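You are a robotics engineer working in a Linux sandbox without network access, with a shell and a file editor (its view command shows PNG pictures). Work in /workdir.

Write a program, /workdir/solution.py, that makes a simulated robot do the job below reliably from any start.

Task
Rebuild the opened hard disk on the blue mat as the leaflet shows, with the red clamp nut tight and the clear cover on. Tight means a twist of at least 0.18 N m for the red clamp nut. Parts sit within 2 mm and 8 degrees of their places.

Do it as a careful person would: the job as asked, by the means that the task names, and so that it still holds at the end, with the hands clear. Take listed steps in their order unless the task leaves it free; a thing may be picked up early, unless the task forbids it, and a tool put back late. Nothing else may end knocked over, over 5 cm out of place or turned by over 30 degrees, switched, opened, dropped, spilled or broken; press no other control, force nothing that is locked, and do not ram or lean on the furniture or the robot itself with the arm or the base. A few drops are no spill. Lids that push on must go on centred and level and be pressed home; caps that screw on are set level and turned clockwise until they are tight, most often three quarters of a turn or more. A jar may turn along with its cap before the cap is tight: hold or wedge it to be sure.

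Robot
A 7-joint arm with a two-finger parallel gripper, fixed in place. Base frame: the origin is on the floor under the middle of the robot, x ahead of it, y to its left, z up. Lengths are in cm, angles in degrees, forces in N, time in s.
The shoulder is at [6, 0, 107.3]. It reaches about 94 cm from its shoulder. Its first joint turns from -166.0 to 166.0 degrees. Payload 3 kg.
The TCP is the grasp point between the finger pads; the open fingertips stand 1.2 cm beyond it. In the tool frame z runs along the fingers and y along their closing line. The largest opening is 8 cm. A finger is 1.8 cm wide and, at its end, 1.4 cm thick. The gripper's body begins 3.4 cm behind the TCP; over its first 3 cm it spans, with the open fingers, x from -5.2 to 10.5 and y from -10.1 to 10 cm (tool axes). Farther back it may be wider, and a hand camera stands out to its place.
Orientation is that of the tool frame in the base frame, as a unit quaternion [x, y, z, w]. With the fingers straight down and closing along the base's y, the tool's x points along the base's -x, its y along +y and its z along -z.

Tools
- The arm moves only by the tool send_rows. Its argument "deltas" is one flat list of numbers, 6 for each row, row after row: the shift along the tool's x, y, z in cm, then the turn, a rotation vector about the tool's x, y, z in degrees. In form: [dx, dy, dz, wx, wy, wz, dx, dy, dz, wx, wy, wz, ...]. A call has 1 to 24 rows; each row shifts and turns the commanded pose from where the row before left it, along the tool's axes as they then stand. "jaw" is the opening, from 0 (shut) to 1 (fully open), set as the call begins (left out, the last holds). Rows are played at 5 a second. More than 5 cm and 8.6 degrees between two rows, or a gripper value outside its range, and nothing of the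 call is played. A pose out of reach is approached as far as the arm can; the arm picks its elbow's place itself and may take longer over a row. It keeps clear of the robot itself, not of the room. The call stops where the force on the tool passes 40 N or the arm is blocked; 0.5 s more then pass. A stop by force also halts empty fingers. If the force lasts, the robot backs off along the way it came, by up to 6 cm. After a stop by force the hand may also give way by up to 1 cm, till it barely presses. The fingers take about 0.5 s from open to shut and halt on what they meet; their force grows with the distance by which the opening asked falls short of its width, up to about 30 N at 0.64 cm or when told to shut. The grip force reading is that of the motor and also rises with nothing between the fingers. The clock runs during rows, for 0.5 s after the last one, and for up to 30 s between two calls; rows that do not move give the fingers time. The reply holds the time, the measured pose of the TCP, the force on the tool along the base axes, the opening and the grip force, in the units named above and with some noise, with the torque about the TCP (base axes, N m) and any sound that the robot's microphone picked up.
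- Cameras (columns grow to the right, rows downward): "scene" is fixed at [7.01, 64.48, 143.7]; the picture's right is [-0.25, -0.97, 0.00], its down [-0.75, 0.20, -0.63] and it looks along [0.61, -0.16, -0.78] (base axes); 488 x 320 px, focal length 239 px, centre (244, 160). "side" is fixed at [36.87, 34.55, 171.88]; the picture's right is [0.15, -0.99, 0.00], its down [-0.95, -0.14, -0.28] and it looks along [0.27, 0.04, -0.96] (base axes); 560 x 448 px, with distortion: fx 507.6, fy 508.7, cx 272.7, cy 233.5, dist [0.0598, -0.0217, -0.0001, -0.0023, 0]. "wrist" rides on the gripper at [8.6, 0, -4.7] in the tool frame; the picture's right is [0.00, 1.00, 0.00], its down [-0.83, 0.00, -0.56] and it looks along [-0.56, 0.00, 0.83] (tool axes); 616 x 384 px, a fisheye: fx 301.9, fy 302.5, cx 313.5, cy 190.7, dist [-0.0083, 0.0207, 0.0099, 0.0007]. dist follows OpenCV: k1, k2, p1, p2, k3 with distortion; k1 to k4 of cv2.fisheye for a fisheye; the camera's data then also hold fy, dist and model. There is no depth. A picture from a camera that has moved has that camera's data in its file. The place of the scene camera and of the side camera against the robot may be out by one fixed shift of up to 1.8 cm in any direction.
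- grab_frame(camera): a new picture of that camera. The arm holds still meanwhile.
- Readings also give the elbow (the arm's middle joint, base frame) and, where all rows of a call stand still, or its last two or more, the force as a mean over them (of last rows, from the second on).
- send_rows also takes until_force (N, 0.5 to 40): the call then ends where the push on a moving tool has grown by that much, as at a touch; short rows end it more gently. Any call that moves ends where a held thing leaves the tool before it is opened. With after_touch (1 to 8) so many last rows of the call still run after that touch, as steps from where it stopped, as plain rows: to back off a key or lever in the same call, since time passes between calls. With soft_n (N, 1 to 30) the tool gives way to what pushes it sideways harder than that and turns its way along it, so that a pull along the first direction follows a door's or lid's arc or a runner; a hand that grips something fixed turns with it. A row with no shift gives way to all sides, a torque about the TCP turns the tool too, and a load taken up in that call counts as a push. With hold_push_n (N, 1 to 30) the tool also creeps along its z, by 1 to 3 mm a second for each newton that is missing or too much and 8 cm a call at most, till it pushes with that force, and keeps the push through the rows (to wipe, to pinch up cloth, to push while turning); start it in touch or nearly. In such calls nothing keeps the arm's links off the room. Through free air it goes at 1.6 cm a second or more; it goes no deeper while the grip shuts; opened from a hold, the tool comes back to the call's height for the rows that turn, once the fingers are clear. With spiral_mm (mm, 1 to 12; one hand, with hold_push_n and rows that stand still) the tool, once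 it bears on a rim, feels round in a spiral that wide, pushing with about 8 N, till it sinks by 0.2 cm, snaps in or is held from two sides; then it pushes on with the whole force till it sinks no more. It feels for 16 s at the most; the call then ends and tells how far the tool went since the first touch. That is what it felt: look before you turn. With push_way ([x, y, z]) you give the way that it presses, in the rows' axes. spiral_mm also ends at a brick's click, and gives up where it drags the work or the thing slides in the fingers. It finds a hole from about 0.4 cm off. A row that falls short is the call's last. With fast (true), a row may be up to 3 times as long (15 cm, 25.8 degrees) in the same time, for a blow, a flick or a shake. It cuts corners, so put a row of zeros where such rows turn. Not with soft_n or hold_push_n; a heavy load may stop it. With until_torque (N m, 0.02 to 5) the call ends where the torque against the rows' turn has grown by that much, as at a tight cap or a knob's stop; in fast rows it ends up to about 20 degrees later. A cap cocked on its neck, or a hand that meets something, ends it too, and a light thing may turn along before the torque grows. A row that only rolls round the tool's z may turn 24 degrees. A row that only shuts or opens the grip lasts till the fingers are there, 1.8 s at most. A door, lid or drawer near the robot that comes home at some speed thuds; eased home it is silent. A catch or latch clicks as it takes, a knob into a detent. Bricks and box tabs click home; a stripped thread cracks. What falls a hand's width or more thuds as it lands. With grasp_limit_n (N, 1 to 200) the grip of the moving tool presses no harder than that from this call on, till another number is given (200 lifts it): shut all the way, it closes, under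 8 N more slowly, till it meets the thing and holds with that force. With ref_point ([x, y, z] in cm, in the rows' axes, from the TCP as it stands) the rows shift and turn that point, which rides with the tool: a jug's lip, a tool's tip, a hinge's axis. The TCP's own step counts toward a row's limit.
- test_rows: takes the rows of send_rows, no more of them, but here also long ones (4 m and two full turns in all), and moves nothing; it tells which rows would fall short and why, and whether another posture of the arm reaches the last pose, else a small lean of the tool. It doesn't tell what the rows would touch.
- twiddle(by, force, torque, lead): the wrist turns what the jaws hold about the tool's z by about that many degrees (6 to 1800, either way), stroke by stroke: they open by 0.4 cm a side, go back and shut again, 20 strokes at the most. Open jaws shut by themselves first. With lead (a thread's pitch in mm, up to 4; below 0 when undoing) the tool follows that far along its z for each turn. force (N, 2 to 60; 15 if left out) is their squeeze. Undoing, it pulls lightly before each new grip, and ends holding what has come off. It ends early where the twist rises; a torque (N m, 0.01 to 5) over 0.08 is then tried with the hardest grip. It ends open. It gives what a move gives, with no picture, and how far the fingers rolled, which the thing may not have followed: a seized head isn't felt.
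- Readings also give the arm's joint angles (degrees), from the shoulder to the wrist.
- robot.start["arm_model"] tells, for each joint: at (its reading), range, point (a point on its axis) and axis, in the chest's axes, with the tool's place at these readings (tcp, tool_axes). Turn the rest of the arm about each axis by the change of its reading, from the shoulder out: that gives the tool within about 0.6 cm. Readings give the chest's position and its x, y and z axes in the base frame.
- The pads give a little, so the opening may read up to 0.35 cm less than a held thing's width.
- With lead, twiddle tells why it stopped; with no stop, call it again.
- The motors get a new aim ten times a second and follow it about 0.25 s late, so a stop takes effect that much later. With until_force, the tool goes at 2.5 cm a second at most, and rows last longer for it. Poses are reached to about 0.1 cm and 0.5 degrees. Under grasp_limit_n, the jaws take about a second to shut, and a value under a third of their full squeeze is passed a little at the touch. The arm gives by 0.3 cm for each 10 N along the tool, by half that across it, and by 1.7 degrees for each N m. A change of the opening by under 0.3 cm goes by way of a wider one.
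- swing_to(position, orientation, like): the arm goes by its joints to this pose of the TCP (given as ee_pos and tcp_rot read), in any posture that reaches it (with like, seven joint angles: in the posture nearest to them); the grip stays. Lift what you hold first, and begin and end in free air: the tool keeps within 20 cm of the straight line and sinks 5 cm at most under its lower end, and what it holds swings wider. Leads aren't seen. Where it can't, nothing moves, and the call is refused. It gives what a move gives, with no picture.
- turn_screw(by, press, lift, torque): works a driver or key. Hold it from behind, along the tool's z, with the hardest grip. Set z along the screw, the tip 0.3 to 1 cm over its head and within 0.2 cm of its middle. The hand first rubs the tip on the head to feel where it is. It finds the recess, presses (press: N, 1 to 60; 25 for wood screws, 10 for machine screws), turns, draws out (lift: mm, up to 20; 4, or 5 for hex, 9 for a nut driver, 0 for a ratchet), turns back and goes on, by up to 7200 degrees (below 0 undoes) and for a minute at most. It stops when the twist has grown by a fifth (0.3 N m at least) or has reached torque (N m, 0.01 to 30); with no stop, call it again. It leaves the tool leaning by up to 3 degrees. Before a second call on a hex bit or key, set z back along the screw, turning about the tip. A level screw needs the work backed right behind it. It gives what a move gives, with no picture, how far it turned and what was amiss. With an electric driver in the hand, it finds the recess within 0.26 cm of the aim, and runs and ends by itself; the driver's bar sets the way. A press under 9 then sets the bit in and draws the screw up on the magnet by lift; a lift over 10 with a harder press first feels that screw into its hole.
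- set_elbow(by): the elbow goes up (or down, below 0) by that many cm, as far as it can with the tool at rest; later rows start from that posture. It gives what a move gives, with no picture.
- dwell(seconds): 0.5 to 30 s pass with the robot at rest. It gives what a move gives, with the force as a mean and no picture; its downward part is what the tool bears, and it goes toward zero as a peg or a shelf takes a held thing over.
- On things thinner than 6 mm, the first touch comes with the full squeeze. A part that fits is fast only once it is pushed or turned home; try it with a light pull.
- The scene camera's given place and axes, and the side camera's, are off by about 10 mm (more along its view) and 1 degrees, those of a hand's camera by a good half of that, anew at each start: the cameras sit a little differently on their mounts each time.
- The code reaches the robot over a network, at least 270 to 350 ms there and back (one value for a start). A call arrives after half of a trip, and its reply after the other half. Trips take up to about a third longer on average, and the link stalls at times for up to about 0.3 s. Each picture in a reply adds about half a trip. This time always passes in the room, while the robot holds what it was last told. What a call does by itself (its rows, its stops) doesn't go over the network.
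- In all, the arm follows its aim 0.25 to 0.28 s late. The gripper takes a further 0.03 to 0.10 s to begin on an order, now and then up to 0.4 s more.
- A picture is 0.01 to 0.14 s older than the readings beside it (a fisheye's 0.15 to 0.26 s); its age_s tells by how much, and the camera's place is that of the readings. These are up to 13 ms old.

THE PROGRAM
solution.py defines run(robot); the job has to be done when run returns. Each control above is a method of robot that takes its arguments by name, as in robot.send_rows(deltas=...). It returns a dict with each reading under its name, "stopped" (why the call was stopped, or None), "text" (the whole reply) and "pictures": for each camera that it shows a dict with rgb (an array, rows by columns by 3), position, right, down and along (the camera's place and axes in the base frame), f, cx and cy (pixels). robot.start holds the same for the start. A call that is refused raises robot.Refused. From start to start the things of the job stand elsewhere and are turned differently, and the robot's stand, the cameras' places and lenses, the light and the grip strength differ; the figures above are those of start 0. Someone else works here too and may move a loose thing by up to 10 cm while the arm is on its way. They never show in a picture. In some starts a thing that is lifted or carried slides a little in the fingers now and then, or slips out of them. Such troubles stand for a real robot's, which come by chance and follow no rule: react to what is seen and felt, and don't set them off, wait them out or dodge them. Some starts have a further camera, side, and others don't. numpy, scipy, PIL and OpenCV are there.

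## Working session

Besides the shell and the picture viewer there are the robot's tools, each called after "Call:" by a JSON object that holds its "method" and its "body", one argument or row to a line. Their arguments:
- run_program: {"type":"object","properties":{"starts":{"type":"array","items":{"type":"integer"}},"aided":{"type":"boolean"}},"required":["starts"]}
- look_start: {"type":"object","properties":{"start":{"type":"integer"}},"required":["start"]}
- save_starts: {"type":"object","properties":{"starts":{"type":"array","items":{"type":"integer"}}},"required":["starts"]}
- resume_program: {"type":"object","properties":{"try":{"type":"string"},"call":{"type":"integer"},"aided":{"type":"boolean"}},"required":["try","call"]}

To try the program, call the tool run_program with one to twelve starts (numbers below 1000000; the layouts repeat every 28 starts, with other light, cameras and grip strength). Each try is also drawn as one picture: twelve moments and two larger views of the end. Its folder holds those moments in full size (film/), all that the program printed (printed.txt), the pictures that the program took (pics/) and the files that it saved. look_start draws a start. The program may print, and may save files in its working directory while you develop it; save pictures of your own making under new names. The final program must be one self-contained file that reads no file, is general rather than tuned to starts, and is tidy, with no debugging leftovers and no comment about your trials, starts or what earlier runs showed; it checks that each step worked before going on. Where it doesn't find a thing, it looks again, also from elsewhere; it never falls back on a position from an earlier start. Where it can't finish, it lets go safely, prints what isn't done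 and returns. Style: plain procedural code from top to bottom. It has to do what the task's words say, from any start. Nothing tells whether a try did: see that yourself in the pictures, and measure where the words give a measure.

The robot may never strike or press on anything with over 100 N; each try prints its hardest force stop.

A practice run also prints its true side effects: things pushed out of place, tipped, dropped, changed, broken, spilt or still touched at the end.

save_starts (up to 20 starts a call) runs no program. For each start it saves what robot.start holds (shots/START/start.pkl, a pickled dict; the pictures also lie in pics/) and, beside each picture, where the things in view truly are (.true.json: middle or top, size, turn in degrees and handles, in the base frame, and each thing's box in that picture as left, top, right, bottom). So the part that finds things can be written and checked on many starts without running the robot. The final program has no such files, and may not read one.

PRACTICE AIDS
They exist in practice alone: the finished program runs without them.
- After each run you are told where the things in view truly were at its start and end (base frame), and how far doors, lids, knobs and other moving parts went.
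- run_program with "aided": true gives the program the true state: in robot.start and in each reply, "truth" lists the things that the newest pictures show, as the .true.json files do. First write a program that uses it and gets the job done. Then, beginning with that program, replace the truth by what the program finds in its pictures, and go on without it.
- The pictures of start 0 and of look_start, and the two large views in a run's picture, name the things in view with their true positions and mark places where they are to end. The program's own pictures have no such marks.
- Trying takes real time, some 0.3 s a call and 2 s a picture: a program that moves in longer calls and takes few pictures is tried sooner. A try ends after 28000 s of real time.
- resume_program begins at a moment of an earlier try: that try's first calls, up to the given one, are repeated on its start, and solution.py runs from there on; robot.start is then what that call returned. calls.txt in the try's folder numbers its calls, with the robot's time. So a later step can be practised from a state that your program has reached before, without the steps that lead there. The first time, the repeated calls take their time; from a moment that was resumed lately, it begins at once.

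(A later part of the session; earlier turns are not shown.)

```bash
cd /workdir; cat src/d_move.py src/e_find.py
```

```text
def block(xs, ys, zs):
    return np.stack(np.meshgrid(xs, ys, zs), -1).reshape(-1, 3)


BODY = np.vstack([block(np.linspace(-2.2, 2.2, 5), np.linspace(-10.2, 10.2, 21), [-3.4]),
                  block([-3.2, 3.2], [-10.2, 0, 10.2], [-7, -10]),
                  block(np.linspace(7, 10.6, 4), np.linspace(-2, 2, 5), [-3.4]),
                  block([-5.3, -4], np.linspace(-3, 3, 5), [-4.2]),
                  block([-6, 6], [-6, 6], [-14, -24])])


def fingers(narrow, wide):
    points = [block(np.linspace(-0.9, 0.9, 7), np.linspace(narrow / 2, wide / 2 + thickness, 7), [z])
              for z, thickness in ((1.2, 1.4), (0.4, 1.6), (-0.4, 1.9), (-1.4, 2.2), (-2.4, 2.5))]
    return np.vstack(points + [half * (1, -1, 1) for half in points])


def on_mat(points):
    return (points - STATE["mat"]["p"]) @ STATE["mat"]["R"]


def leaflet_gap(points):
    local = on_mat(points)
    return (STATE["mat"]["size"][1] / 2 + 3.0 + 0.25 * local[..., 2] - local[..., 1]).min(-1)


def note(reply):
    STATE["reply"] = reply
    STATE["p"] = np.array(reply["ee_pos"], float) + STATE["bias"]
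    STATE["R"] = Rotation.from_quat(reply["tcp_rot"]).as_matrix()
    return reply


def as_numbers(p, R):
    return np.r_[p, np.hstack(yaw_and_lean(p, R))]


def between(a, b, step):
    count = int(max(np.linalg.norm(b[:3] - a[:3]) / step, np.linalg.norm(b[3:] - a[3:]) / 7.8)) + 1
    return list(np.linspace(a, b, count + 1)[1:])


def follow(robot, path, step=4.5, still=0, **options):
    p, R = STATE["aim"]
    last, rows = as_numbers(p, R), []
    for waypoint in path:
        for q in between(last, waypoint, step):
            R1 = attitude(q[3], q[4:])
            rows.append(np.r_[R.T @ (q[:3] - p), Rotation.from_matrix(R.T @ R1).as_rotvec(degrees=True)])
            p, R = q[:3], R1
        last = waypoint
    rows += [np.zeros(6)] * still
    for i in range(0, len(rows), 24):
        reply = note(robot.send_rows(deltas=np.concatenate(rows[i:i + 24]).tolist(), **options))
        if reply["stopped"]:
            break
    arrived = not reply["stopped"] and np.linalg.norm(STATE["p"] - p) < 0.6 and np.linalg.norm(STATE["R"] - R) < 0.08
    STATE["aim"] = (p, R) if arrived and "soft_n" not in options else (STATE["p"], STATE["R"])
    return arrived


def move(robot, p, R=None, **options):
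    return follow(robot, [as_numbers(p, STATE["aim"][1] if R is None else R)], **options)


def glide(robot, p, R, load, **options):
    body = np.vstack([BODY, fingers(0, 8), load])
    start, goal = as_numbers(*STATE["aim"]), as_numbers(p, R)
    path = []
    for q in [start] + between(start, goal, 2.5 if len(load) else 3.5):
        q, R1 = q.copy(), attitude(q[3], q[4:])
        q[2] = max(q[2], STATE["mat"]["p"][2] + 5.0 - (body @ R1[2]).min())
        if path:
            q[:3] += min(leaflet_gap(q[:3] + body @ R1.T) - 0.3, 0) * STATE["mat"]["R"][:, 1]
            while np.linalg.norm(q[:2]) > 60 and np.linalg.norm(wrist_offset(q[:3], R1)) > 71:
                q[:2] -= 0.3 * unit(q[:2] - SHOULDER[:2])
        path.append(q)
    path = [q for q in path + [goal] if np.abs(q - start).max() > 1e-3]
    return follow(robot, [q for q, before in zip(path, [start] + path) if np.abs(q - before).max() > 1e-3], still=2, **options)


def change_posture(robot, yaw, load):
    mat = STATE["mat"]
    spot = mat["p"] + mat["R"] @ (0, 4 - mat["size"][1] / 2, 24)
    if not move(robot, np.r_[STATE["p"][:2], max(STATE["p"][2], spot[2] - 8)]) and STATE["reply"]["stopped"]:
        return
    glide(robot, spot, attitude(as_numbers(*STATE["aim"])[3]), load)
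    turn = bearing(spot - SHOULDER)
    roll = np.clip(turn - yaw, -180, 90)
    try:
        note(robot.swing_to(position=spot.tolist(), orientation=Rotation.from_matrix(attitude(turn - roll)).as_quat().tolist(),
                            like=[turn, 15, 0, 115, 0, 50, roll]))
    except robot.Refused:
        note(robot.dwell(seconds=0.5))
    STATE["aim"] = STATE["p"], STATE["R"]
    log("swung", STATE["reply"]["joint angles"])


def travel(robot, p, R, load=np.zeros((0, 3)), **options):
    for attempt in range(3):
        if attempt == 2 or (attempt == 0 and abs(STATE["reply"]["joint angles"][4]) > 110 and tilt_of(-R) < 45):
            change_posture(robot, as_numbers(p, R)[3], load)
        if glide(robot, p, R, load, **options):
            return True
        log("short", STATE["p"] - p, STATE["reply"]["joint angles"])
        if STATE["reply"]["stopped"]:
            break
    return False


def snap(robot):
    raw = robot.grab_frame(camera="wrist")["pictures"]["wrist"]
    return develop(raw, STATE["p"], STATE["R"], STATE["reply"]["finger_gap"])


def snap_hand(robot):
    view = snap(robot)
    (at, axes), (offset, turn) = view["given"], STATE["mount"]
    STATE["R"] = axes @ turn.T
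    STATE["p"] = at - STATE["R"] @ offset
    return view


def look(robot, target, count, distance=13.5, pitch=0.0, earlier=(), apart=32):
    local = MOUNT + distance * np.array([-0.438, 0, 0.899])
    outward = unit((target - SHOULDER)[:2])
    body = np.vstack([BODY, fingers(8, 8)])
    options = []
    for yaw in range(0, 360, 15):
        for lean in range(0, 41, 5):
            R = attitude(yaw, lean * outward + pitch * heading(yaw)[:2])
            p = target - R @ local
            p[2] = max(p[2], STATE["mat"]["p"][2] + 5.0 - (body @ R[2]).min())
            if reachable(p, R) and leaflet_gap(p + body @ R.T) > 0.5:
                options.append((p, R, unit(p + R @ MOUNT - target), lean))
                break
    views = []
    while options and len(views) < count:
        rays = [unit(view["at"] - target) for view in views + list(earlier)]
        now = as_numbers(*STATE["aim"])
        costs = [lean / 3 + abs(np.degrees(np.arccos(ray[2])) - 2.3 * max(pitch, 0)) / 3 + abs(as_numbers(p, R)[3] - now[3]) / 12
                 - min([apart] + [np.degrees(np.linalg.norm(ray - other)) for other in rays]) for p, R, ray, lean in options]
        p, R, _, _ = options.pop(int(np.argmin(costs)))
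        travel(robot, p, R, jaw=1)
        views.append(snap(robot))
    return views


def find_mat(views, z):
    grid = plane([45, 10, z], 0, 170, 210, 0.5)
    votes = np.any([is_blue(sample(view["rgb"], project(view, grid))) for view in views], 0).astype(np.uint8)
    votes = binary_fill_holes(cv2.morphologyEx(votes, cv2.MORPH_CLOSE, np.ones((5, 5))))
    votes = cv2.morphologyEx(votes.astype(np.uint8), cv2.MORPH_OPEN, np.ones((9, 9)))
    count, labels, stats, _ = cv2.connectedComponentsWithStats(votes)
    if count < 2 or stats[1:, 4].max() < 1500:
        return None
    (x, y), size, yaw = cv2.minAreaRect(grid[labels == 1 + stats[1:, 4].argmax()][:, :2].astype(np.float32))
    centre = np.array([x, y, z])
    yaw += 90 * (size[0] < size[1])
    yaw += 180 * (heading(yaw + 90) @ (centre - SHOULDER) < 0)
    return dict(p=centre, R=turned(yaw * UP), yaw=yaw, size=(max(size), min(size)))


def find_boards(views):
    mat = STATE["mat"]
    grid = plane(mat["p"] + 0.3 * UP, mat["yaw"], 80, 56, 0.2)
    covered = ~np.any([is_blue(sample(view["rgb"], project(view, grid))) for view in views], 0)
    covered &= (np.abs(on_mat(grid)[..., :2]) < np.array(mat["size"]) / 2 + 1).all(-1)
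    boards = covered.astype(np.uint8)
    for operation, size in ((cv2.MORPH_OPEN, 5), (cv2.MORPH_CLOSE, 13), (cv2.MORPH_OPEN, 19)):
        boards = cv2.morphologyEx(boards, operation, cv2.getStructuringElement(cv2.MORPH_ELLIPSE, (size, size)))
    return 0.2 * cv2.distanceTransform(1 - cv2.dilate(boards, np.ones((3, 3))), cv2.DIST_L2, 5)


def board_distance(points):
    cells = np.clip(np.round((on_mat(points)[:, :2] + (40, 28)) / 0.2).astype(int), 0, (400, 280))
    return STATE["boards"][cells[:, 1], cells[:, 0]]


def survey(robot, shift=0.0):
    mat, views = STATE["mat"], []
    for u, v in ((-21, -17), (-21, 1), (0, 1), (21, 1), (21, -17), (0, -17)):
        camera = mat["p"] + mat["R"] @ (u + shift, v + shift, 24)
        outward = unit((camera - SHOULDER)[:2])
        poses = [(camera - back * np.r_[outward, 0.3] - R @ MOUNT, R) for back in range(0, 30, 2)
                 for R in (attitude(mat["yaw"] + 90, lean * outward - 12 * heading(mat["yaw"] + 90)[:2]) for lean in (0, 7, 14))]
        travel(robot, *next((pose for pose in poses if reachable(*pose)), poses[-1]), jaw=1)
        views.append(snap(robot))
    return views


def find_drive(views):
    mat = STATE["mat"]
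    space = evidence(views, mat["p"], mat["yaw"], 56, 40, mat["p"][2] + np.arange(-3, 6.1, 0.6), 0.3)
    return search(DRIVE, space, [turned(a * UP) for a in range(0, 360, 3)], mat["p"][2] + np.array([-3.1, 3.1]), 1)[0]


def solve_camera(drive, views, distant):
    corners = np.c_[rectangle(12, 8), np.ones(4)]
    yaw, pairs = bearing(drive["R"][:, 0]), []
    for view in views:
        space = evidence([view], drive["p"], yaw, 25, 20, drive["p"][2] + np.arange(-2.8, 6.1, 0.35), 0.16)
        seen = search(DRIVE, space, [drive["R"]], drive["p"][2] + np.array([-2.9, 2.9]), 1)[0]
        seen = fit(DRIVE, seen["p"], seen["R"], [view], [1, 1, 1, 1, 1, 2], (9, 6, 4, 2.5, 1.5))
        if seen["support"] > 0.4:
            pairs.append((view, project(view, seen["p"] + corners @ seen["R"].T)))
    if len(pairs) < 5:
        return None

    def misfit(x):
        points = x[:3] + corners @ turned(x[3] * UP).T
        return np.concatenate([(project(mounted(view, x[4:]), points) - uv).ravel() for view, uv in pairs] + [x[4:]])

    x = least_squares(misfit, np.r_[drive["p"], yaw, np.zeros(6)], loss="soft_l1").x
    drive = fit(DRIVE, x[:3], turned(x[3] * UP), [mounted(view, x[4:]) for view in views + distant],
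                [1, 1, 1, 0.001, 0.001, 2, 1, 1, 1, 1, 1, 1], (6, 4, 2.5, 1.5, 1.5))
    return dict(drive, error=x[4:] + drive["change"][6:]) if drive["support"] > 0.55 else None


def calibrate(robot, views):
    drive = find_drive(views)
    close = look(robot, drive["p"] + UP, 4, 13)
    close += look(robot, drive["p"] + UP, 4, 17, -20, close)
    drive = solve_camera(drive, close, views)
    if drive is None:
        return None, views
    rows = np.vstack([np.c_[np.eye(3), view["tool"][1]] for view in views + close])
    gaps = np.concatenate([view["given"][0] - view["tool"][0] - view["tool"][1] @ MOUNT for view in views + close])
    STATE["bias"], offset = np.split(np.linalg.lstsq(rows, gaps, rcond=None)[0], 2)
    STATE["mount"] = MOUNT + offset, Rotation.from_matrix([view["tool"][1].T @ view["given"][1] for view in close]).mean().as_matrix()
    STATE["camera error"] = drive["error"]
    STATE["aim"] = STATE["aim"][0] + STATE["bias"], STATE["aim"][1]
    note(STATE["reply"])
    return drive, [mounted(view, drive["error"]) for view in views + close]


def middle_of(thing):
    return thing["p"] + thing["R"][:, 2] * thing["model"]["height"] / 2


def quality(thing):
    return thing["support"] * thing["colour"]


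def merit(thing):
    return thing["surplus"] * thing["colour"]


def levelled(R):
    axis = R[:, np.abs(R[2]).argmax()] * np.sign(R[2, np.abs(R[2]).argmax()])
    return turned(unit(np.cross(axis, UP)) * np.degrees(np.arccos(min(axis[2], 1)))) @ R


def posed(thing, R):
    return dict(thing, p=middle_of(thing) - R[:, 2] * thing["model"]["height"] / 2, R=R)


def refine(guess, views):
    model = guess["model"]
    spin = 4 if model["period"] else 0.001
    free = fit(model, guess["p"], guess["R"], views, [0.3, 0.3, 0.3, 6, 6, spin], (6, 4, 2.5, 1.5, 1.5))
    flat = posed(free, levelled(free["R"]))
    flat = fit(model, flat["p"], flat["R"], views, [0.3, 0.3, 0.3, 0.001, 0.001, spin], (4, 2.5, 1.5))
    slight = tilt_of(flat["R"] @ free["R"].T) < min(4, 10 / model["radius"])
    thing = flat if slight or flat["support"] > free["support"] - 0.06 else free
    return dict(thing, p=thing["p"] + np.clip(-on_mat(outline_of(thing))[:, 2].min(), 0, 0.2) * UP)


def measure(guess, views, span=1.2):
    model, ground = guess["model"], STATE["mat"]["p"][2]
    foot = max(guess["p"][2] + lowest(model, guess["R"]) - ground, 0)
    size = 2 * (np.hypot(model["radius"], model["height"]) + span)
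    top = foot + 1.2 + np.ptp(model["hull"] @ guess["R"][2]) + min(model["radius"] / 2, 1.6)
    space = evidence(views, middle_of(guess), 0, size, size, ground + np.arange(-0.4, top, 0.2), 0.12)
    levels = ground + np.array([max(foot - 1, -0.3), foot + 1])

    def best_of(turns):
        return refine(search(model, space, turns, levels, 1, size / 2 - span)[0], views)

    spins = np.arange(-3, 4) * min(6, 18 / model["radius"]) if model["period"] else [0]
    slopes = leans(np.array([10, 20]) * min(1, 3.5 / model["radius"]), 8)
    turns = [slope @ turned(a * UP) @ guess["R"] for a in spins for slope in slopes]
    things = [best_of(turns)] + [best_of([R @ twin for R in turns]) for twin in model.get("twins", [])]
    return max(things, key=merit)


def outline_of(thing):
    return thing["p"] + thing["model"]["hull"] @ thing["R"].T


def is_in_drive(thing):
    local = (outline_of(thing) - STATE["drive"]["p"]) @ STATE["drive"]["R"]
    return (np.abs(local[:, :2]) < (7.5, 5.3)).all(1).any()


def is_sure(thing, margin=1.0):
    middle, foot = middle_of(thing), on_mat(outline_of(thing))[:, 2].min()
    afloat = foot > 0.4 and (np.abs(on_mat(middle)[:2]) > np.array(STATE["mat"]["size"]) / 2).any()
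    sunken = gaps(outline_of(thing) + 0.15 * UP, [STATE["drive"]]).min() < -0.4
    return quality(thing) > margin * thing["model"].get("doubt", 0.36) and not afloat and not sunken


def is_new(thing, known):
    return all(np.linalg.norm((middle_of(thing) - middle_of(other))[:2]) > 0.5 * thing["model"]["radius"]
               or middle_of(thing)[2] - middle_of(other)[2] > 0.3 for other in known if other["model"] is thing["model"])


def orientations(model):
    yaws = [turned(yaw * UP) for yaw in np.arange(0, model["period"] or 1, min(12, 35 / model["radius"]))]
    fallen = [yaw @ rest for yaw in yaws for rest in model["rests"]]
    return filter(None, [yaws, [R for R in fallen if abs(R[2, 2]) > 0.6], [R for R in fallen if abs(R[2, 2]) <= 0.6]])


def admit(model, things, known, margin):
    for thing in sorted(things, key=merit, reverse=True):
        if sum(other["model"] is model for other in known) < model["count"] and is_sure(thing, margin) and is_new(thing, known):
            known.append(thing)
    return sum(other["model"] is model for other in known) >= model["count"]


def spot_parts(views, near=None):
    mat = STATE["mat"]
    regions = [(mat["p"], mat["yaw"], 72, 46)] + [(near, mat["yaw"], 26, 26)] * (near is not None)
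    spaces = [evidence(views, *region, mat["p"][2] + np.arange(-0.3, 4.7, 0.3), 0.2) for region in regions]
    known = STATE["fitted"] + [thing for thing in (refine(old, views) for old in STATE["loose"]) if is_sure(thing)]
    for model in PARTS:
        things = []
        for turns in orientations(model):
            if admit(model, things, known, 1.4):
                break
            for space in spaces:
                guesses = search(model, space, turns, mat["p"][2] + np.array([-0.1, 3.7]), model["count"] + 4)
                least = max(0.1, 0.6 * guesses[model["count"] - 1]["score"])
                things += [measure(guess, views) for guess in guesses if guess["score"] > least]
        admit(model, things, known, 1.0)
    STATE["loose"] = known[len(STATE["fitted"]):]
```

```bash
cd /workdir; cat src/f_plan.py
```

```text
def clearance(beside, over):
    outside = np.hypot(np.maximum(beside, 0), 2.5 * np.maximum(over, 0))
    return np.where(outside > 0, outside, np.maximum(beside, 2.5 * over))


def gaps(points, things):
    height = points[:, 2] - STATE["mat"]["p"][2]
    gap = np.minimum(2.5 * height, clearance(board_distance(points), height - 0.6))
    for thing in things:
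        lumps, local = thing["model"]["lumps"], (points - thing["p"]) @ thing["R"]
        near = (np.linalg.norm(local[:, :2], axis=1) < thing["model"]["radius"] + 0.5) & (local[:, 2] < thing["model"]["height"] + 0.5)
        if near.any():
            x, y, z = np.moveaxis(local[near, None] - lumps[:, :3], -1, 0)
            cos, sin = np.cos(np.radians(lumps[:, 7])), np.sin(np.radians(lumps[:, 7]))
            u, v = np.abs(x * cos + y * sin) - lumps[:, 3] + lumps[:, 6], np.abs(y * cos - x * sin) - lumps[:, 4] + lumps[:, 6]
            beside = np.hypot(np.maximum(u, 0), np.maximum(v, 0)) + np.minimum(np.maximum(u, v), 0) - lumps[:, 6]
            over = (z if thing["R"][2, 2] > 0.7 else np.abs(z)) - lumps[:, 5]
            gap[near] = np.minimum(gap[near], clearance(beside, over).min(1))
    return gap


def strain(p, R, finger_points, things):
    if not reachable(p, R):
        return np.inf
    body = p + BODY @ R.T - 0.3 * UP
    local = on_mat(body)
    if leaflet_gap(body) < 0 or ((local[:, 2] < 2.4) & (board_distance(body) < 1)).any():
        return np.inf
    room = gaps(np.vstack([body, p + finger_points @ R.T]), things)
    if room[:len(body)].min() < 0.04 or room.min() < -0.4:
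        return np.inf
    overhang = np.abs(local[local[:, 2] < 8, 0]).max(initial=0) - STATE["mat"]["size"][0] / 2 - 3
    yaw, lean = yaw_and_lean(p, R)
    roll, twist = abs(yaw - bearing(p - SHOULDER) - 45), np.linalg.norm(lean) - lean @ unit((p - SHOULDER)[:2])
    repeats = sum(np.exp(-np.linalg.norm(p - p1) / 2 - (1 - abs(R[:, 1] @ R1[:, 1])) * 12) for p1, R1 in STATE["failed"])
    comfort = max(overhang, 0) / 2 + roll / 300 + max(roll - 135, 0) / 15 + twist / 40 + 3 * repeats
    return comfort + 3 * max(1 - room.min() / 0.3, 0) + GRAZE * (room.min() < 0.04)


def alike(thing):
    return [dict(thing, R=thing["R"] @ turned(a * UP)) for a in np.arange(0, 360, thing["model"]["period"] or 7.5)]


def tool_for(thing, grip):
    return thing["p"] + thing["R"] @ grip["p"], thing["R"] @ grip["R"]


def best_way(poses, grip, things, gaps_left=(0.0,)):
    best = dict(cost=np.inf)
    for play in (0.9, 0.55):
        opening = min(grip["width"] + play, 8)
        finger_points = fingers(grip["width"], opening)
        for left in gaps_left:
            least = 6 * left + 10 * max(left - 0.45, 0) + 0.9 - play
            for pose in poses if least + 0.3 < best["cost"] else []:
                p, R = tool_for(pose, grip)
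                cost = least + strain(p + left * UP, R, finger_points, things)
                if cost < best["cost"]:
                    best = dict(cost=cost, pose=pose, left=left, opening=opening)
    return best


def grips(thing, kinds, pitches):
    down, options = -levelled(thing["R"])[2], []
    for rank, (point, axis, width, depths) in enumerate(kinds):
        for side in (1, -1)[:(1 + (thing["model"]["period"] == 360)) * (abs(axis @ down) < 0.1)]:
            for pitch in pitches:
                R = np.c_[np.cross(side * axis, down), side * axis, down] @ turned([0, pitch, 0])
                options += [dict(cost=abs(pitch) / 6 + i + rank / 20, p=point + (depth - 1.2) * R[:, 2], R=R, width=width)
                            for i, depth in enumerate(depths)]
    return sorted(options, key=lambda grip: grip["cost"])


def surroundings(thing):
    return [STATE["drive"]] + STATE["fitted"] + [other for other in STATE["loose"] if other is not thing]


GRAZE = 100
GAPS_LEFT = (0.0, 0.15, 0.3, 0.45)
PITCHES = (0, 5, -5, 10, -10, 15, -15, 20, -20, 25, -25, 32, 38, 44)


def plan_fitting(thing, seat):
    things, best = surroundings(thing), dict(cost=GRAZE)
    for grip in grips(thing, thing["model"]["grips"], PITCHES) if tilt_of(thing["R"]) < 45 else []:
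        if grip["cost"] < best["cost"]:
            pick = best_way(alike(thing), grip, things)
            if grip["cost"] + pick["cost"] < best["cost"]:
                place = best_way(alike(seat), grip, things, GAPS_LEFT + (0.6, 0.75) * (seat["depth"] > 1.5))
                cost = grip["cost"] + pick["cost"] + place["cost"]
                if cost < best["cost"]:
                    best = dict(cost=cost, grip=grip, pick=pick, place=place)
    return best if "grip" in best else None


def free_spots(thing):
    mat = STATE["mat"]
    spots = plane(mat["p"], mat["yaw"], *mat["size"], 1.0).reshape(-1, 3)
    room = np.minimum(board_distance(spots), (np.array(mat["size"]) / 2 - np.abs(on_mat(spots)[:, :2])).min(1))
    for other in surroundings(thing)[1:]:
        room = np.minimum(room, np.linalg.norm((spots - other["p"])[:, :2], axis=1) - other["model"]["radius"])
    reach = np.linalg.norm((spots - SHOULDER)[:, :2], axis=1)
    appeal = np.minimum(room, 9) - np.maximum(np.abs(reach - 58) - 10, 0) / 2 - np.maximum(on_mat(spots)[:, 1] - 4, 0) / 2
    appeal -= np.linalg.norm(spots - STATE["drive"]["p"], axis=1) / 30
    appeal[room < min(thing["model"]["radius"] + 0.5, 6)] = -np.inf
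    chosen = []
    while len(chosen) < 3 and appeal.max() > -np.inf:
        chosen.append(spots[appeal.argmax()])
        appeal[np.linalg.norm(spots - chosen[-1], axis=1) < 5] = -np.inf
    return chosen


def resting_poses(model, R, spots):
    landing = model["hull"].mean(0) - 0.8 * model["radius"] * UP * (tilt_of(R @ levelled(R).T) > 5)
    return [dict(model=model, p=spot - np.r_[(R1 @ landing)[:2], lowest(model, R1)], R=R1, depth=0.0)
            for spot in spots for R1 in (turned(a * UP) @ R for a in range(0, 360, 15))]


def handlings(thing, tumble):
    model, rest, options = thing["model"], levelled(thing["R"]), []
    for grip in grips(thing, model["grips"] + model["spare"], PITCHES):
        for angle in np.outer((1, -1), model["tumbles"] if rest[2, 2] < -0.5 else (70, 64)).ravel() if tumble else [0]:
            R = turned(angle * rest @ grip["R"][:, 1]) @ rest
            drop = lowest(model, R) + 0.4 - ((grip["p"] + BODY @ grip["R"].T) @ R[2]).min()
            if drop < 1 and R[2, 2] > rest[2, 2] + 0.3 * tumble - 0.01:
                options.append((grip["cost"] / (1 + 2 * tumble) + 6 * max(drop, 0) - abs(angle) / 4, grip, R))
    return sorted(options, key=lambda option: option[0])


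def plan_moving(thing, tumble):
    model, things, spots, best = thing["model"], surroundings(thing), free_spots(thing), dict(cost=GRAZE / 2 if tumble else np.inf)
    poses = resting_poses(model, levelled(thing["R"]), spots)
    if not tumble and tilt_of(thing["R"]) > 45:
        later = handlings(thing, True)[:40]
        poses = [pose for pose in poses if any(best_way(alike(pose), grip, things)["cost"] < 1.5 for _, grip, _ in later)] or poses
    for cost, grip, R in handlings(thing, tumble):
        pick = best_way(alike(thing), grip, things) if cost + 1 < best["cost"] else None
        if pick and cost + pick["cost"] + 1 < best["cost"]:
            place = best_way(resting_poses(model, R, spots) if tumble else poses, grip, things, GAPS_LEFT + (0.7, 1.0))
            cost += pick["cost"] + place["cost"] - 6 * place.get("left", 0) * tumble
            if cost < best["cost"]:
                best = dict(cost=cost, grip=grip, pick=pick, place=dict(place, opening=min(grip["width"] + 2.5, 8)) if tumble else place)
    return best if "grip" in best else None


def seat_for(model, spot, foot, yaw, entry):
    drive = STATE["drive"]
    return dict(model=model, p=drive["p"] + drive["R"] @ np.r_[spot, foot], R=drive["R"] @ turned(yaw * UP), depth=entry - foot)


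STEPS = [(RAMP, RAMP_POCKET, 1.1, 28, 1.4), (PLATTER, HUB, 1.5, 0, 3.45), (SPACER, HUB, 1.63, 0, 3.45),
         (PLATTER, HUB, 2.03, 0, 3.45), (SPACER, HUB, 2.16, 0, 3.45), (PLATTER, HUB, 2.56, 0, 3.45), (NUT, HUB, 2.98, 0, 3.45),
         (SILVER_YOKE, YOKES, 1.1, 118, 2.85), (HEAD, PIVOT, 1.35, 28, 3.0), (BLUE_YOKE, YOKES, 1.88, 118, 2.85),
         (FILTER, FILTER_POCKET, 1.1, 0, 1.4), (COVER, (0, 0), 1.66, 0, 2.6)]
```

```bash
cd /workdir; cat src/g_do.py; cat src/x_debug.py src/x_drop.py
```

```text
def settle(robot, p, R, tolerance):
    for _ in range(4):
        shift, turn = p - STATE["p"], Rotation.from_matrix(R @ STATE["R"].T).as_rotvec(degrees=True)
        if np.linalg.norm(shift * (1, 1, 0.6)) < tolerance and np.linalg.norm(turn) < 0.7:
            break
        if not move(robot, STATE["aim"][0] + shift * (0.5, 0.5, 0.8), turned(0.5 * turn) @ STATE["aim"][1], until_force=8):
            break


def set_jaw(robot, opening):
    note(robot.send_rows(deltas=[0.0] * 6 * 4, jaw=opening / 8))
    if STATE["reply"]["finger_gap"] < opening - 0.15:
        log("slow jaw", opening, STATE["reply"]["finger_gap"])
        note(robot.dwell(seconds=1))


def rise(robot, height, step=0.5, **options):
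    return move(robot, STATE["aim"][0] + height * UP, step=step, **options)


def is_holding(grip):
    return -0.5 < STATE["reply"]["finger_gap"] - grip["width"] < 0.25


def held_pose(grip):
    R = STATE["R"] @ grip["R"].T
    return STATE["p"] - R @ grip["p"], R


def replace(old, new):
    STATE["loose"] = [thing for thing in STATE["loose"] if thing is not old] + [new]


def imprint(model, p, R, view):
    seen = fit(model, p, R, [view], [0.08, 0.05, 0.08, 0.5, 1.5, 0.5], (6, 3), STATE["R"])
    edges = visible_edges(model["edges"], seen["p"], seen["R"], view)
    uv, across, weight, offset = edge_hits(edges, seen["p"], seen["R"], view, 2.5)
    points = p + edges[:, 0] @ R.T
    side = unit(np.cross(edges[:, 1], (view["at"] - points) @ R))
    rate = ((project(view, points + 0.01 * side @ R.T) - project(view, points)) * across).sum(1) / 0.01
    edges[:, 0] += side * (((uv - project(view, points)) * across).sum(1) / rate)[:, None]
    return dict(model, edges=edges[(weight > 0.4) & (offset < 2)])


def slid_grip(grip, view):
    p, R = held_pose(grip)
    still = fit(grip["imprint"], p, R, [view], [0.02, 0.02, 0.03, 0.3, 0.3, 0.3], (2.5, 1.5))
    slid = max((fit(grip["imprint"], p - sag * UP, R, [view], [0.02, 0.02, 0.2, 0.3, 0.3, 0.3], (5, 3, 2, 1.5))
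                for sag in (0.15, 0.35, 0.55, 0.75)), key=lambda seen: seen["support"])
    log("carried", f"still {still['support']:.2f} slid {slid['support']:.2f} n {len(grip['imprint']['edges'])}", slid["p"] - p, true_grip(grip))
    if slid["support"] < still["support"] + 0.12:
        return grip
    return dict(grip, p=grip["p"] + R[2] * (p - slid["p"])[2])


def take(robot, thing, plan):
    model, grip, way = thing["model"], plan["grip"], plan["pick"]
    pose = way["pose"]
    p, R = tool_for(pose, grip)
    if not travel(robot, np.r_[p[:2], max(outline_of(thing)[:, 2].max() + 2.4, p[2] + 1.5)], R, jaw=way["opening"] / 8):
        STATE["failed"].append((p, R))
        return None
    seen = fit(model, pose["p"], pose["R"], [snap(robot)], [0.1, 0.1, 0.001, 0.001, 0.001, 1], (2.5, 1.5))
    log("hover", seen, pose)
    if quality(seen) < 0.3 * quality(thing):
        STATE["failed"].append((p, R))
        return None
    if move(robot, p + 0.25 * UP, R, step=0.5, until_force=6):
        settle(robot, p, R, 0.08)
        if model is PLATTER and (p + 1.2 * R[:, 2] - pose["p"]) @ pose["R"][:, 2] > 0:
            rise(robot, -0.3, 0.05, until_force=3)
    if np.linalg.norm(STATE["p"] - p) < 0.5:
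        set_jaw(robot, 0)
        if is_holding(grip):
            view = snap_hand(robot)
            grip = dict(grip, p=grip["p"] + grip["R"] @ ((STATE["p"] - p) @ R * (1, 0, 1)))
            grip["imprint"] = imprint(model, *held_pose(grip), view)
            log("gripped", true_grip(grip))
            if rise(robot, 1.2, 0.3, until_force=12, soft_n=2) and is_holding(grip):
                return grip
        log("missed")
        set_jaw(robot, way["opening"])
    STATE["failed"].append((p, R))
    rise(robot, 2)
    return None


def slide_down(robot, height):
    for _ in range(5):
        before = STATE["p"]
        rise(robot, height - before[2], 0.1, until_force=6, soft_n=1)
        log("lowered", STATE["p"] - before, "%.2f" % (STATE["p"][2] - height))
        if "force" not in (STATE["reply"]["stopped"] or "") or STATE["p"][2] < height + 0.2 or np.linalg.norm(STATE["p"] - before) < 0.03:
            break
    return STATE["p"][2] - height


def lower(robot, p, R, grip, depth):
    if move(robot, p + (depth + 0.3) * UP, R, step=0.3, until_force=8):
        settle(robot, p + (depth + 0.3) * UP, R, 0.05)
    for x, y in ((0.15, 0), (-0.15, 0), (0, 0.15), (0, -0.15), (0.3, 0), (-0.3, 0), (0, 0)):
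        if not is_holding(grip) or slide_down(robot, p[2]) < max(depth - 0.7, 0.2) or not depth:
            return True
        rise(robot, 0.25)
        settle(robot, np.r_[(p + R @ (x, y, 0))[:2], STATE["p"][2]], R, 0.04)
    slide_down(robot, p[2])
    return False


def bring(robot, way, grip):
    p, R = tool_for(way["pose"], grip)
    load = (way["pose"]["model"]["hull"] - grip["p"]) @ grip["R"]
    if travel(robot, p + (max(way["pose"]["depth"], way["left"]) + 1.3) * UP, R, load):
        return True
    if is_holding(grip):
        STATE["failed"].append((p, R))
        rise(robot, 2)
    return False


def put(robot, way, grip):
    pose = way["pose"]
    depth = max(pose["depth"] - way["left"], 0)
    grip = slid_grip(grip, snap_hand(robot))
    p, R = tool_for(pose, grip)
    if lower(robot, p + way["left"] * UP, R, grip, depth) and pose["model"] is COVER and depth:
        rise(robot, -0.8, 0.1, until_force=11)
    set_jaw(robot, way["opening"])
    away = (depth + 1.5) * UP if tilt_of(-R) < 45 else 6 * unit(0.3 * UP - R[:, 2])
    move(robot, STATE["aim"][0] + away, step=0.5)


def carry(robot, thing, plan):
    log("plan", show_plan(plan))
    grip = take(robot, thing, plan)
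    if grip is None:
        return
    way = plan["place"]
    if not bring(robot, way, grip) and is_holding(grip):
        way = dict(plan["pick"], pose=dict(plan["pick"]["pose"], depth=1.0))
        bring(robot, way, grip)
    if is_holding(grip):
        put(robot, way, grip)
        replace(thing, dict(way["pose"], handled=True))
    else:
        log("lost")
        back = (thing["p"] - STATE["p"])[:2]
        spot = STATE["p"][:2] + unit(back) * min(np.linalg.norm(back), 6)
        replace(thing, dict(thing, p=np.r_[spot, STATE["mat"]["p"][2] + 0.5 - lowest(thing["model"], thing["R"])], handled=True))


def sits_at(thing, seat):
    model, shift = seat["model"], thing["p"] - seat["p"]
    turn = seat["R"].T @ thing["R"]
    return (np.linalg.norm(shift[:2]) < 0.17 and abs(shift[2]) < (0.36 if model is NUT else 0.17) and tilt_of(turn) < 4
            and (not model["period"] or abs(wrap(bearing(turn[:, 0]), model["period"])) < 6)
            and thing["support"] > (0.28 if model is COVER else 0.35) and thing["colour"] > 0.4)


def choose(model):
    things = [thing for thing in STATE["loose"] if thing["model"] is model]
    return min(things, key=lambda thing: (not thing.get("handled"), not is_in_drive(thing), np.linalg.norm(thing["p"] - SHOULDER)), default=None)


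def inspect(robot, guess, seat):
    model, target = guess["model"], middle_of(guess)
    distance = 17 if model is COVER else 13.5
    views = look(robot, target, 2, distance)
    if np.linalg.norm(guess["p"] - seat["p"]) < 0.1:
        thing = refine(guess, views)
        log("seated", thing, guess)
        if sits_at(thing, seat) and thing["support"] > 0.6:
            return thing, views
    views += look(robot, target, 1, distance, earlier=views)
    thing = measure(guess, views)
    log("inspected", thing, guess)
    if (model is RAMP or model is FILTER) and tilt_of(thing["R"]) > 45 and thing["colour"] > 0.7:
        views += look(robot, middle_of(thing), 4, distance, 20, apart=60)
        thing = measure(thing, views)
        log("all round", thing, guess)
    return (thing if is_sure(thing) and is_new(thing, surroundings(guess)) else None), views


def locate(robot, guess, seat):
    near = guess and middle_of(guess)
    for shift in (0, 3, -3, None):
        views = []
        if guess:
            thing, views = inspect(robot, guess, seat)
            STATE["loose"] = [other for other in STATE["loose"] if other is not guess]
            if thing:
                STATE["loose"].append(dict(thing, handled=guess.get("handled")))
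                return STATE["loose"][-1]
        if shift is not None:
            close = [] if near is None else look(robot, near, 3, 18 + shift, 8, apart=50)
            spot_parts(survey(robot, shift) + close + (views if shift else []), near)
            log("searched", len(STATE["loose"]) + len(STATE["fitted"]))
            guess = choose(seat["model"])
    return None


def clear_drive(robot, seat):
    for _ in range(6):
        strays = [thing for thing in STATE["loose"] if thing["model"] is not seat["model"] and is_in_drive(thing)]
        if not strays:
            return True
        thing = locate(robot, strays[0], dict(seat, model=strays[0]["model"]))
        if thing and is_in_drive(thing):
            plan = plan_moving(thing, False)
            if not plan:
                break
            carry(robot, thing, plan)
            locate(robot, STATE["loose"][-1], dict(seat, model=thing["model"]))
    return False


def tighten(robot, nut):
    p = np.r_[(STATE["drive"]["p"] + STATE["drive"]["R"] @ np.r_[HUB, 0])[:2], nut["p"][2] + 1.2]
    R = attitude(bearing(p - SHOULDER) + 45)
    travel(robot, p + 2.5 * UP, R, jaw=4 / 8)
    if not move(robot, p + 0.2 * UP, R, step=0.5, until_force=6):
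        rise(robot, 2)
        return False
    settle(robot, p, R, 0.05)
    for torque in (0.3, 0.3, 0.24):
        reply = note(robot.twiddle(by=900, force=25, torque=torque, lead=2))
        STATE["aim"] = STATE["p"], STATE["R"]
        log("twiddle", STATE["p"] - p)
        if "stopped:" in reply["text"]:
            break
    rise(robot, 2)
    return "rose to the torque" in reply["text"]


def fit_part(robot, seat):
    model, tight = seat["model"], False
    for _ in range(12):
        if not clear_drive(robot, seat):
            return False
        thing = locate(robot, choose(model), seat)
        if thing is None:
            return False
        if sits_at(thing, seat):
            if model is not NUT or (tight and thing["p"][2] < seat["p"][2] - 0.17):
                STATE["loose"] = [other for other in STATE["loose"] if other is not thing]
                STATE["fitted"].append(dict(seat, p=np.r_[seat["p"][:2], thing["p"][2]]) if model is NUT else seat)
                return True
            tight = tighten(robot, thing)
            replace(thing, dict(seat, handled=True))
            continue
        plan = plan_fitting(thing, seat) or (tilt_of(thing["R"]) > 45 and plan_moving(thing, True)) or plan_moving(thing, False)
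        if not plan:
            log("no plan")
            return False
        carry(robot, thing, plan)
    return False


def find_workplace(robot):
    pictures = list(robot.start["pictures"].values())
    for turn in (30, -60, 90, None):
        STATE["mat"] = find_mat([picture(raw) for raw in pictures], BENCH_HEIGHT)
        if STATE["mat"]:
            break
        if turn is None:
            return False
        move(robot, np.r_[STATE["p"][:2], BENCH_HEIGHT + 35])
        move(robot, SHOULDER + turned(turn * UP) @ (STATE["p"] - SHOULDER), turned(turn * UP) @ STATE["R"], still=2)
        pictures += [robot.grab_frame(camera=camera)["pictures"][camera] for camera in ("scene", "wrist")]
    for shift in (0, 3, -3):
        STATE["drive"], views = calibrate(robot, survey(robot, shift))
        if STATE["drive"]:
            height = STATE["drive"]["p"][2]
            STATE["mat"] = find_mat(views[:6], height) or dict(STATE["mat"], p=np.r_[STATE["mat"]["p"][:2], height])
            STATE["boards"] = find_boards(views)
            spot_parts(views)
            log("found", len(STATE["loose"]))
            return True
    return False


def let_go(robot):
    STATE["aim"] = STATE["p"], STATE["R"]
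    if STATE["reply"]["finger_gap"] > 0.5 and STATE["reply"]["grip_force"] > 8:
        rise(robot, STATE["mat"]["p"][2] - STATE["p"][2], until_force=4)
        set_jaw(robot, min(STATE["reply"]["finger_gap"] + 1, 8))
    rise(robot, 10, 2)


def run(robot):
    STATE.update({"bias": np.zeros(3), "camera error": np.zeros(6), "gain": np.ones(3, np.float32),
                  "loose": [], "fitted": [], "failed": []})
    note(robot.start)
    STATE["aim"] = STATE["p"], STATE["R"]
    try:
        if find_workplace(robot):
            for step in STEPS:
                STATE["step"] = step[0]["name"]
                if not fit_part(robot, seat_for(*step)):
                    break
        else:
            print("The drive on the blue mat was not found.")
    except robot.Refused as refusal:
        print("The robot refused a call:", refusal)
    let_go(robot)
    left = [model["name"] for model, *_ in STEPS[len(STATE["fitted"]):]]
    print("Not fitted: " + ", ".join(left) if left else "All parts are fitted, the nut is tight and the cover is on.")

import pickle, time
DEBUG = dict(log=[], t0=time.time(), lines=[], robot=None, last={})
TRUTH = {"orange ramp": "orange head ramp", "silver yoke": "silver magnet yoke", "blue yoke": "blue magnet yoke", "white filter": "white air filter", "clear cover": "clear service cover"}
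def plain(x):
    if isinstance(x, dict): return {k: (v["name"] if k == "model" and isinstance(v, dict) else plain(v)) for k, v in x.items() if k not in ("views", "view", "reference", "imprint")}
    if isinstance(x, (list, tuple)): return [plain(v) for v in x]
    return x
def fmt(a, n=2): return "[" + " ".join(f"{x:.{n}f}" for x in np.ravel(a)) + "]"
def true_grip(grip):
    DEBUG["log"].append(dict(tag="grip", items=[plain(grip)], step=STATE.get("step"), model=grip["imprint"]["name"]))
    model = grip["imprint"]; p, R = held_pose(grip); c = p + R @ [-0.88 * (model["name"] == "head stack"), 0, model["height"] / 2]
    ts = [t for t in DEBUG["last"].get("truth") or [] if t["name"] == TRUTH.get(model["name"], model["name"])]
    if not ts: return ""
    t = min(ts, key=lambda t: np.linalg.norm(np.array(t["centre"]) - c))
    return "TRUE " + fmt((np.array(t["centre"]) - c) @ STATE["R"]) + f" tilt {t['tilt'] - tilt_of(R):.0f}"
def show_plan(pl):
    DEBUG["log"].append(dict(tag="planned", items=[plain(pl)], step=STATE.get("step")))
    g = pl['grip']; p, R = tool_for(pl['pick']['pose'], g); p2, R2 = tool_for(pl['place']['pose'], g)
    return '%s %s %.1f(%.1f %.1f %.1f) w%.1f L%.2f lean %d/%d tilt %d' % (pl['place']['pose']['model']['name'][:5], 'fit' if pl['place']['pose']['depth'] else 'MOVE', pl['cost'], g['cost'], pl['pick']['cost'], pl['place']['cost'], g['width'], pl['place']['left'], tilt_of(-R), tilt_of(-R2), tilt_of(pl['place']['pose']['R']))
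def log(tag, *items):
    r = STATE["reply"]; text = ""
    if len(items) == 2 and isinstance(items[0], dict):
        a, b = items
        text = f"q {a['support']:.2f}*{a['colour']:.2f} "
        ts = [t for t in DEBUG["last"].get("truth") or [] if t["name"] == TRUTH.get(a["model"]["name"], a["model"]["name"])]
        if ts:
            c = middle_of(a) - 0.88 * a["R"][:, 0] * (a["model"] is HEAD); t = min(ts, key=lambda t: np.linalg.norm(t["centre"] - c))
            if np.linalg.norm(t["centre"] - c) > 0.25 or abs(t["tilt"] - tilt_of(a["R"])) > 3 or t["tilt"] > 3: text += f"TRUE {fmt(t['centre'] - c, 1)} z {t['centre'][2]} tilt {t['tilt']}/{tilt_of(a['R']):.0f} "
        text += "d " + fmt((a["p"] - b["p"]) @ STATE["drive"]["R"]) + " r " + fmt(Rotation.from_matrix(b["R"].T @ a["R"]).as_rotvec(degrees=True), 0)
    elif items: text = " ".join(fmt(i) if isinstance(i, np.ndarray) else str(plain(i)) for i in items)
    extra = [l for l in r["text"].split("\n") if l.split(":")[0] not in ("clock", "ee_pos", "tcp_rot", "force", "mean force", "ft_torque", "finger_gap", "grip_force", "joint angles", "elbow", "chest position", "chest axes", "joints allow a turn about the tool's z of", "truth") and not l.startswith("stopped in")]
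    line = f"{r['clock']:.0f} #{DEBUG.get('calls')} p{sum('raw' in e for e in DEBUG['log'])-1} {str(STATE.get('step'))[:8]}: {tag} {text}" + (f" gap {r['finger_gap']} F {fmt(r.get('mean force') or r['force'], 1)} " if tag in ("gripped", "missed", "lowered", "lost", "carried") else " ") + " ".join(x[:160] for x in extra)
    DEBUG["lines"].append(line); DEBUG["log"].append(dict(tag=tag, items=plain(items), step=STATE.get("step"), loose=plain(STATE["loose"]) if tag in ("found", "searched", "plan", "no plan") else None, fitted=plain(STATE["fitted"]) if tag in ("plan", "no plan", "searched") else None))
    open("log.txt", "a").write(line + "\n")
_snap = snap
def snap(robot):
    view = _snap(robot); r = DEBUG["last"]; raw = dict(r["pictures"]["wrist"]); raw["rgb"] = cv2.imencode(".png", raw["rgb"])[1]
    DEBUG["log"].append(dict(raw=raw, truth=r.get("truth"), last={k: v for k, v in STATE["reply"].items() if k not in ("pictures", "truth")}, step=STATE.get("step")))
    return view
class Spy:
    def __init__(self, robot): self.robot = robot; self.start = robot.start; self.Refused = robot.Refused; DEBUG["calls"] = 0
    def __getattr__(self, name):
        def call(**k):
            r = getattr(self.robot, name)(**k); DEBUG["last"] = r; DEBUG["calls"] += 1
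            sound = [l for l in r.get("text", "").split("\n") if l.startswith("sound") or "heard" in l]
            if (r.get("stopped") and name != "twiddle") or sound: open("log.txt", "a").write(f"   #{DEBUG['calls']} {name} {str(r['stopped']).split(';')[0][:120].replace('the force on the tool changed by as much as was asked', 'FORCE')} at {r['ee_pos']} F {r['force']} gap {r['finger_gap']} {sound or ''}\n")
            return r
        return call
_run = run
def run(robot):
    try: _run(Spy(robot))
    finally:
        pickle.dump(dict(log=DEBUG["log"], state=plain({k: v for k, v in STATE.items() if k != "reply"})), open("data.pkl", "wb"))
        print("real", round(time.time() - DEBUG["t0"]), "clock", STATE["reply"]["clock"])

import os
NUMBER = int(os.getcwd().split("start")[-1].split("/")[0]) if "start" in os.getcwd() else os.getpid()
RNG = np.random.default_rng(NUMBER)
DROPS = {0: [0, 1, 6, 7, 10, 11], 1: [0, 2, 5, 8, 9, 10], 2: [3, 4, 7, 8, 10, 11], 3: [0, 4, 6, 7, 8, 9]}[NUMBER % 4]
_bring = bring
class Dropper:
    def __init__(s, robot, width): s.robot = robot; s.Refused = robot.Refused; s.width = width; s.done = False
    def __getattr__(s, name): return getattr(s.robot, name)
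    def send_rows(s, deltas, **k):
        D = np.reshape(deltas, (-1, 6)); n = len(D) - 2
        if s.done or n < 3: return s.robot.send_rows(deltas=deltas, **k)
        s.done = True; i = int(RNG.integers(1, n))
        s.robot.send_rows(deltas=D[:i].ravel().tolist())
        s.robot.send_rows(deltas=D[i:i + 3].ravel().tolist(), jaw=min(s.width + 1.0, 8) / 8)
        r = s.robot.send_rows(deltas=[0.0] * 18, jaw=0); s.where = f"row {i}/{n}"
        return dict(r, stopped="the held thing left the tool")
def bring(robot, way, grip):
    n = len(STATE["fitted"])
    if n in DROPS and way["pose"]["depth"] and way["pose"]["model"] is STEPS[n][0]:
        DROPS.remove(n); d = Dropper(robot, grip["width"]); ok = _bring(d, way, grip); log("DROPPED", getattr(d, "where", "not"))
        return ok
    return _bring(robot, way, grip)
```

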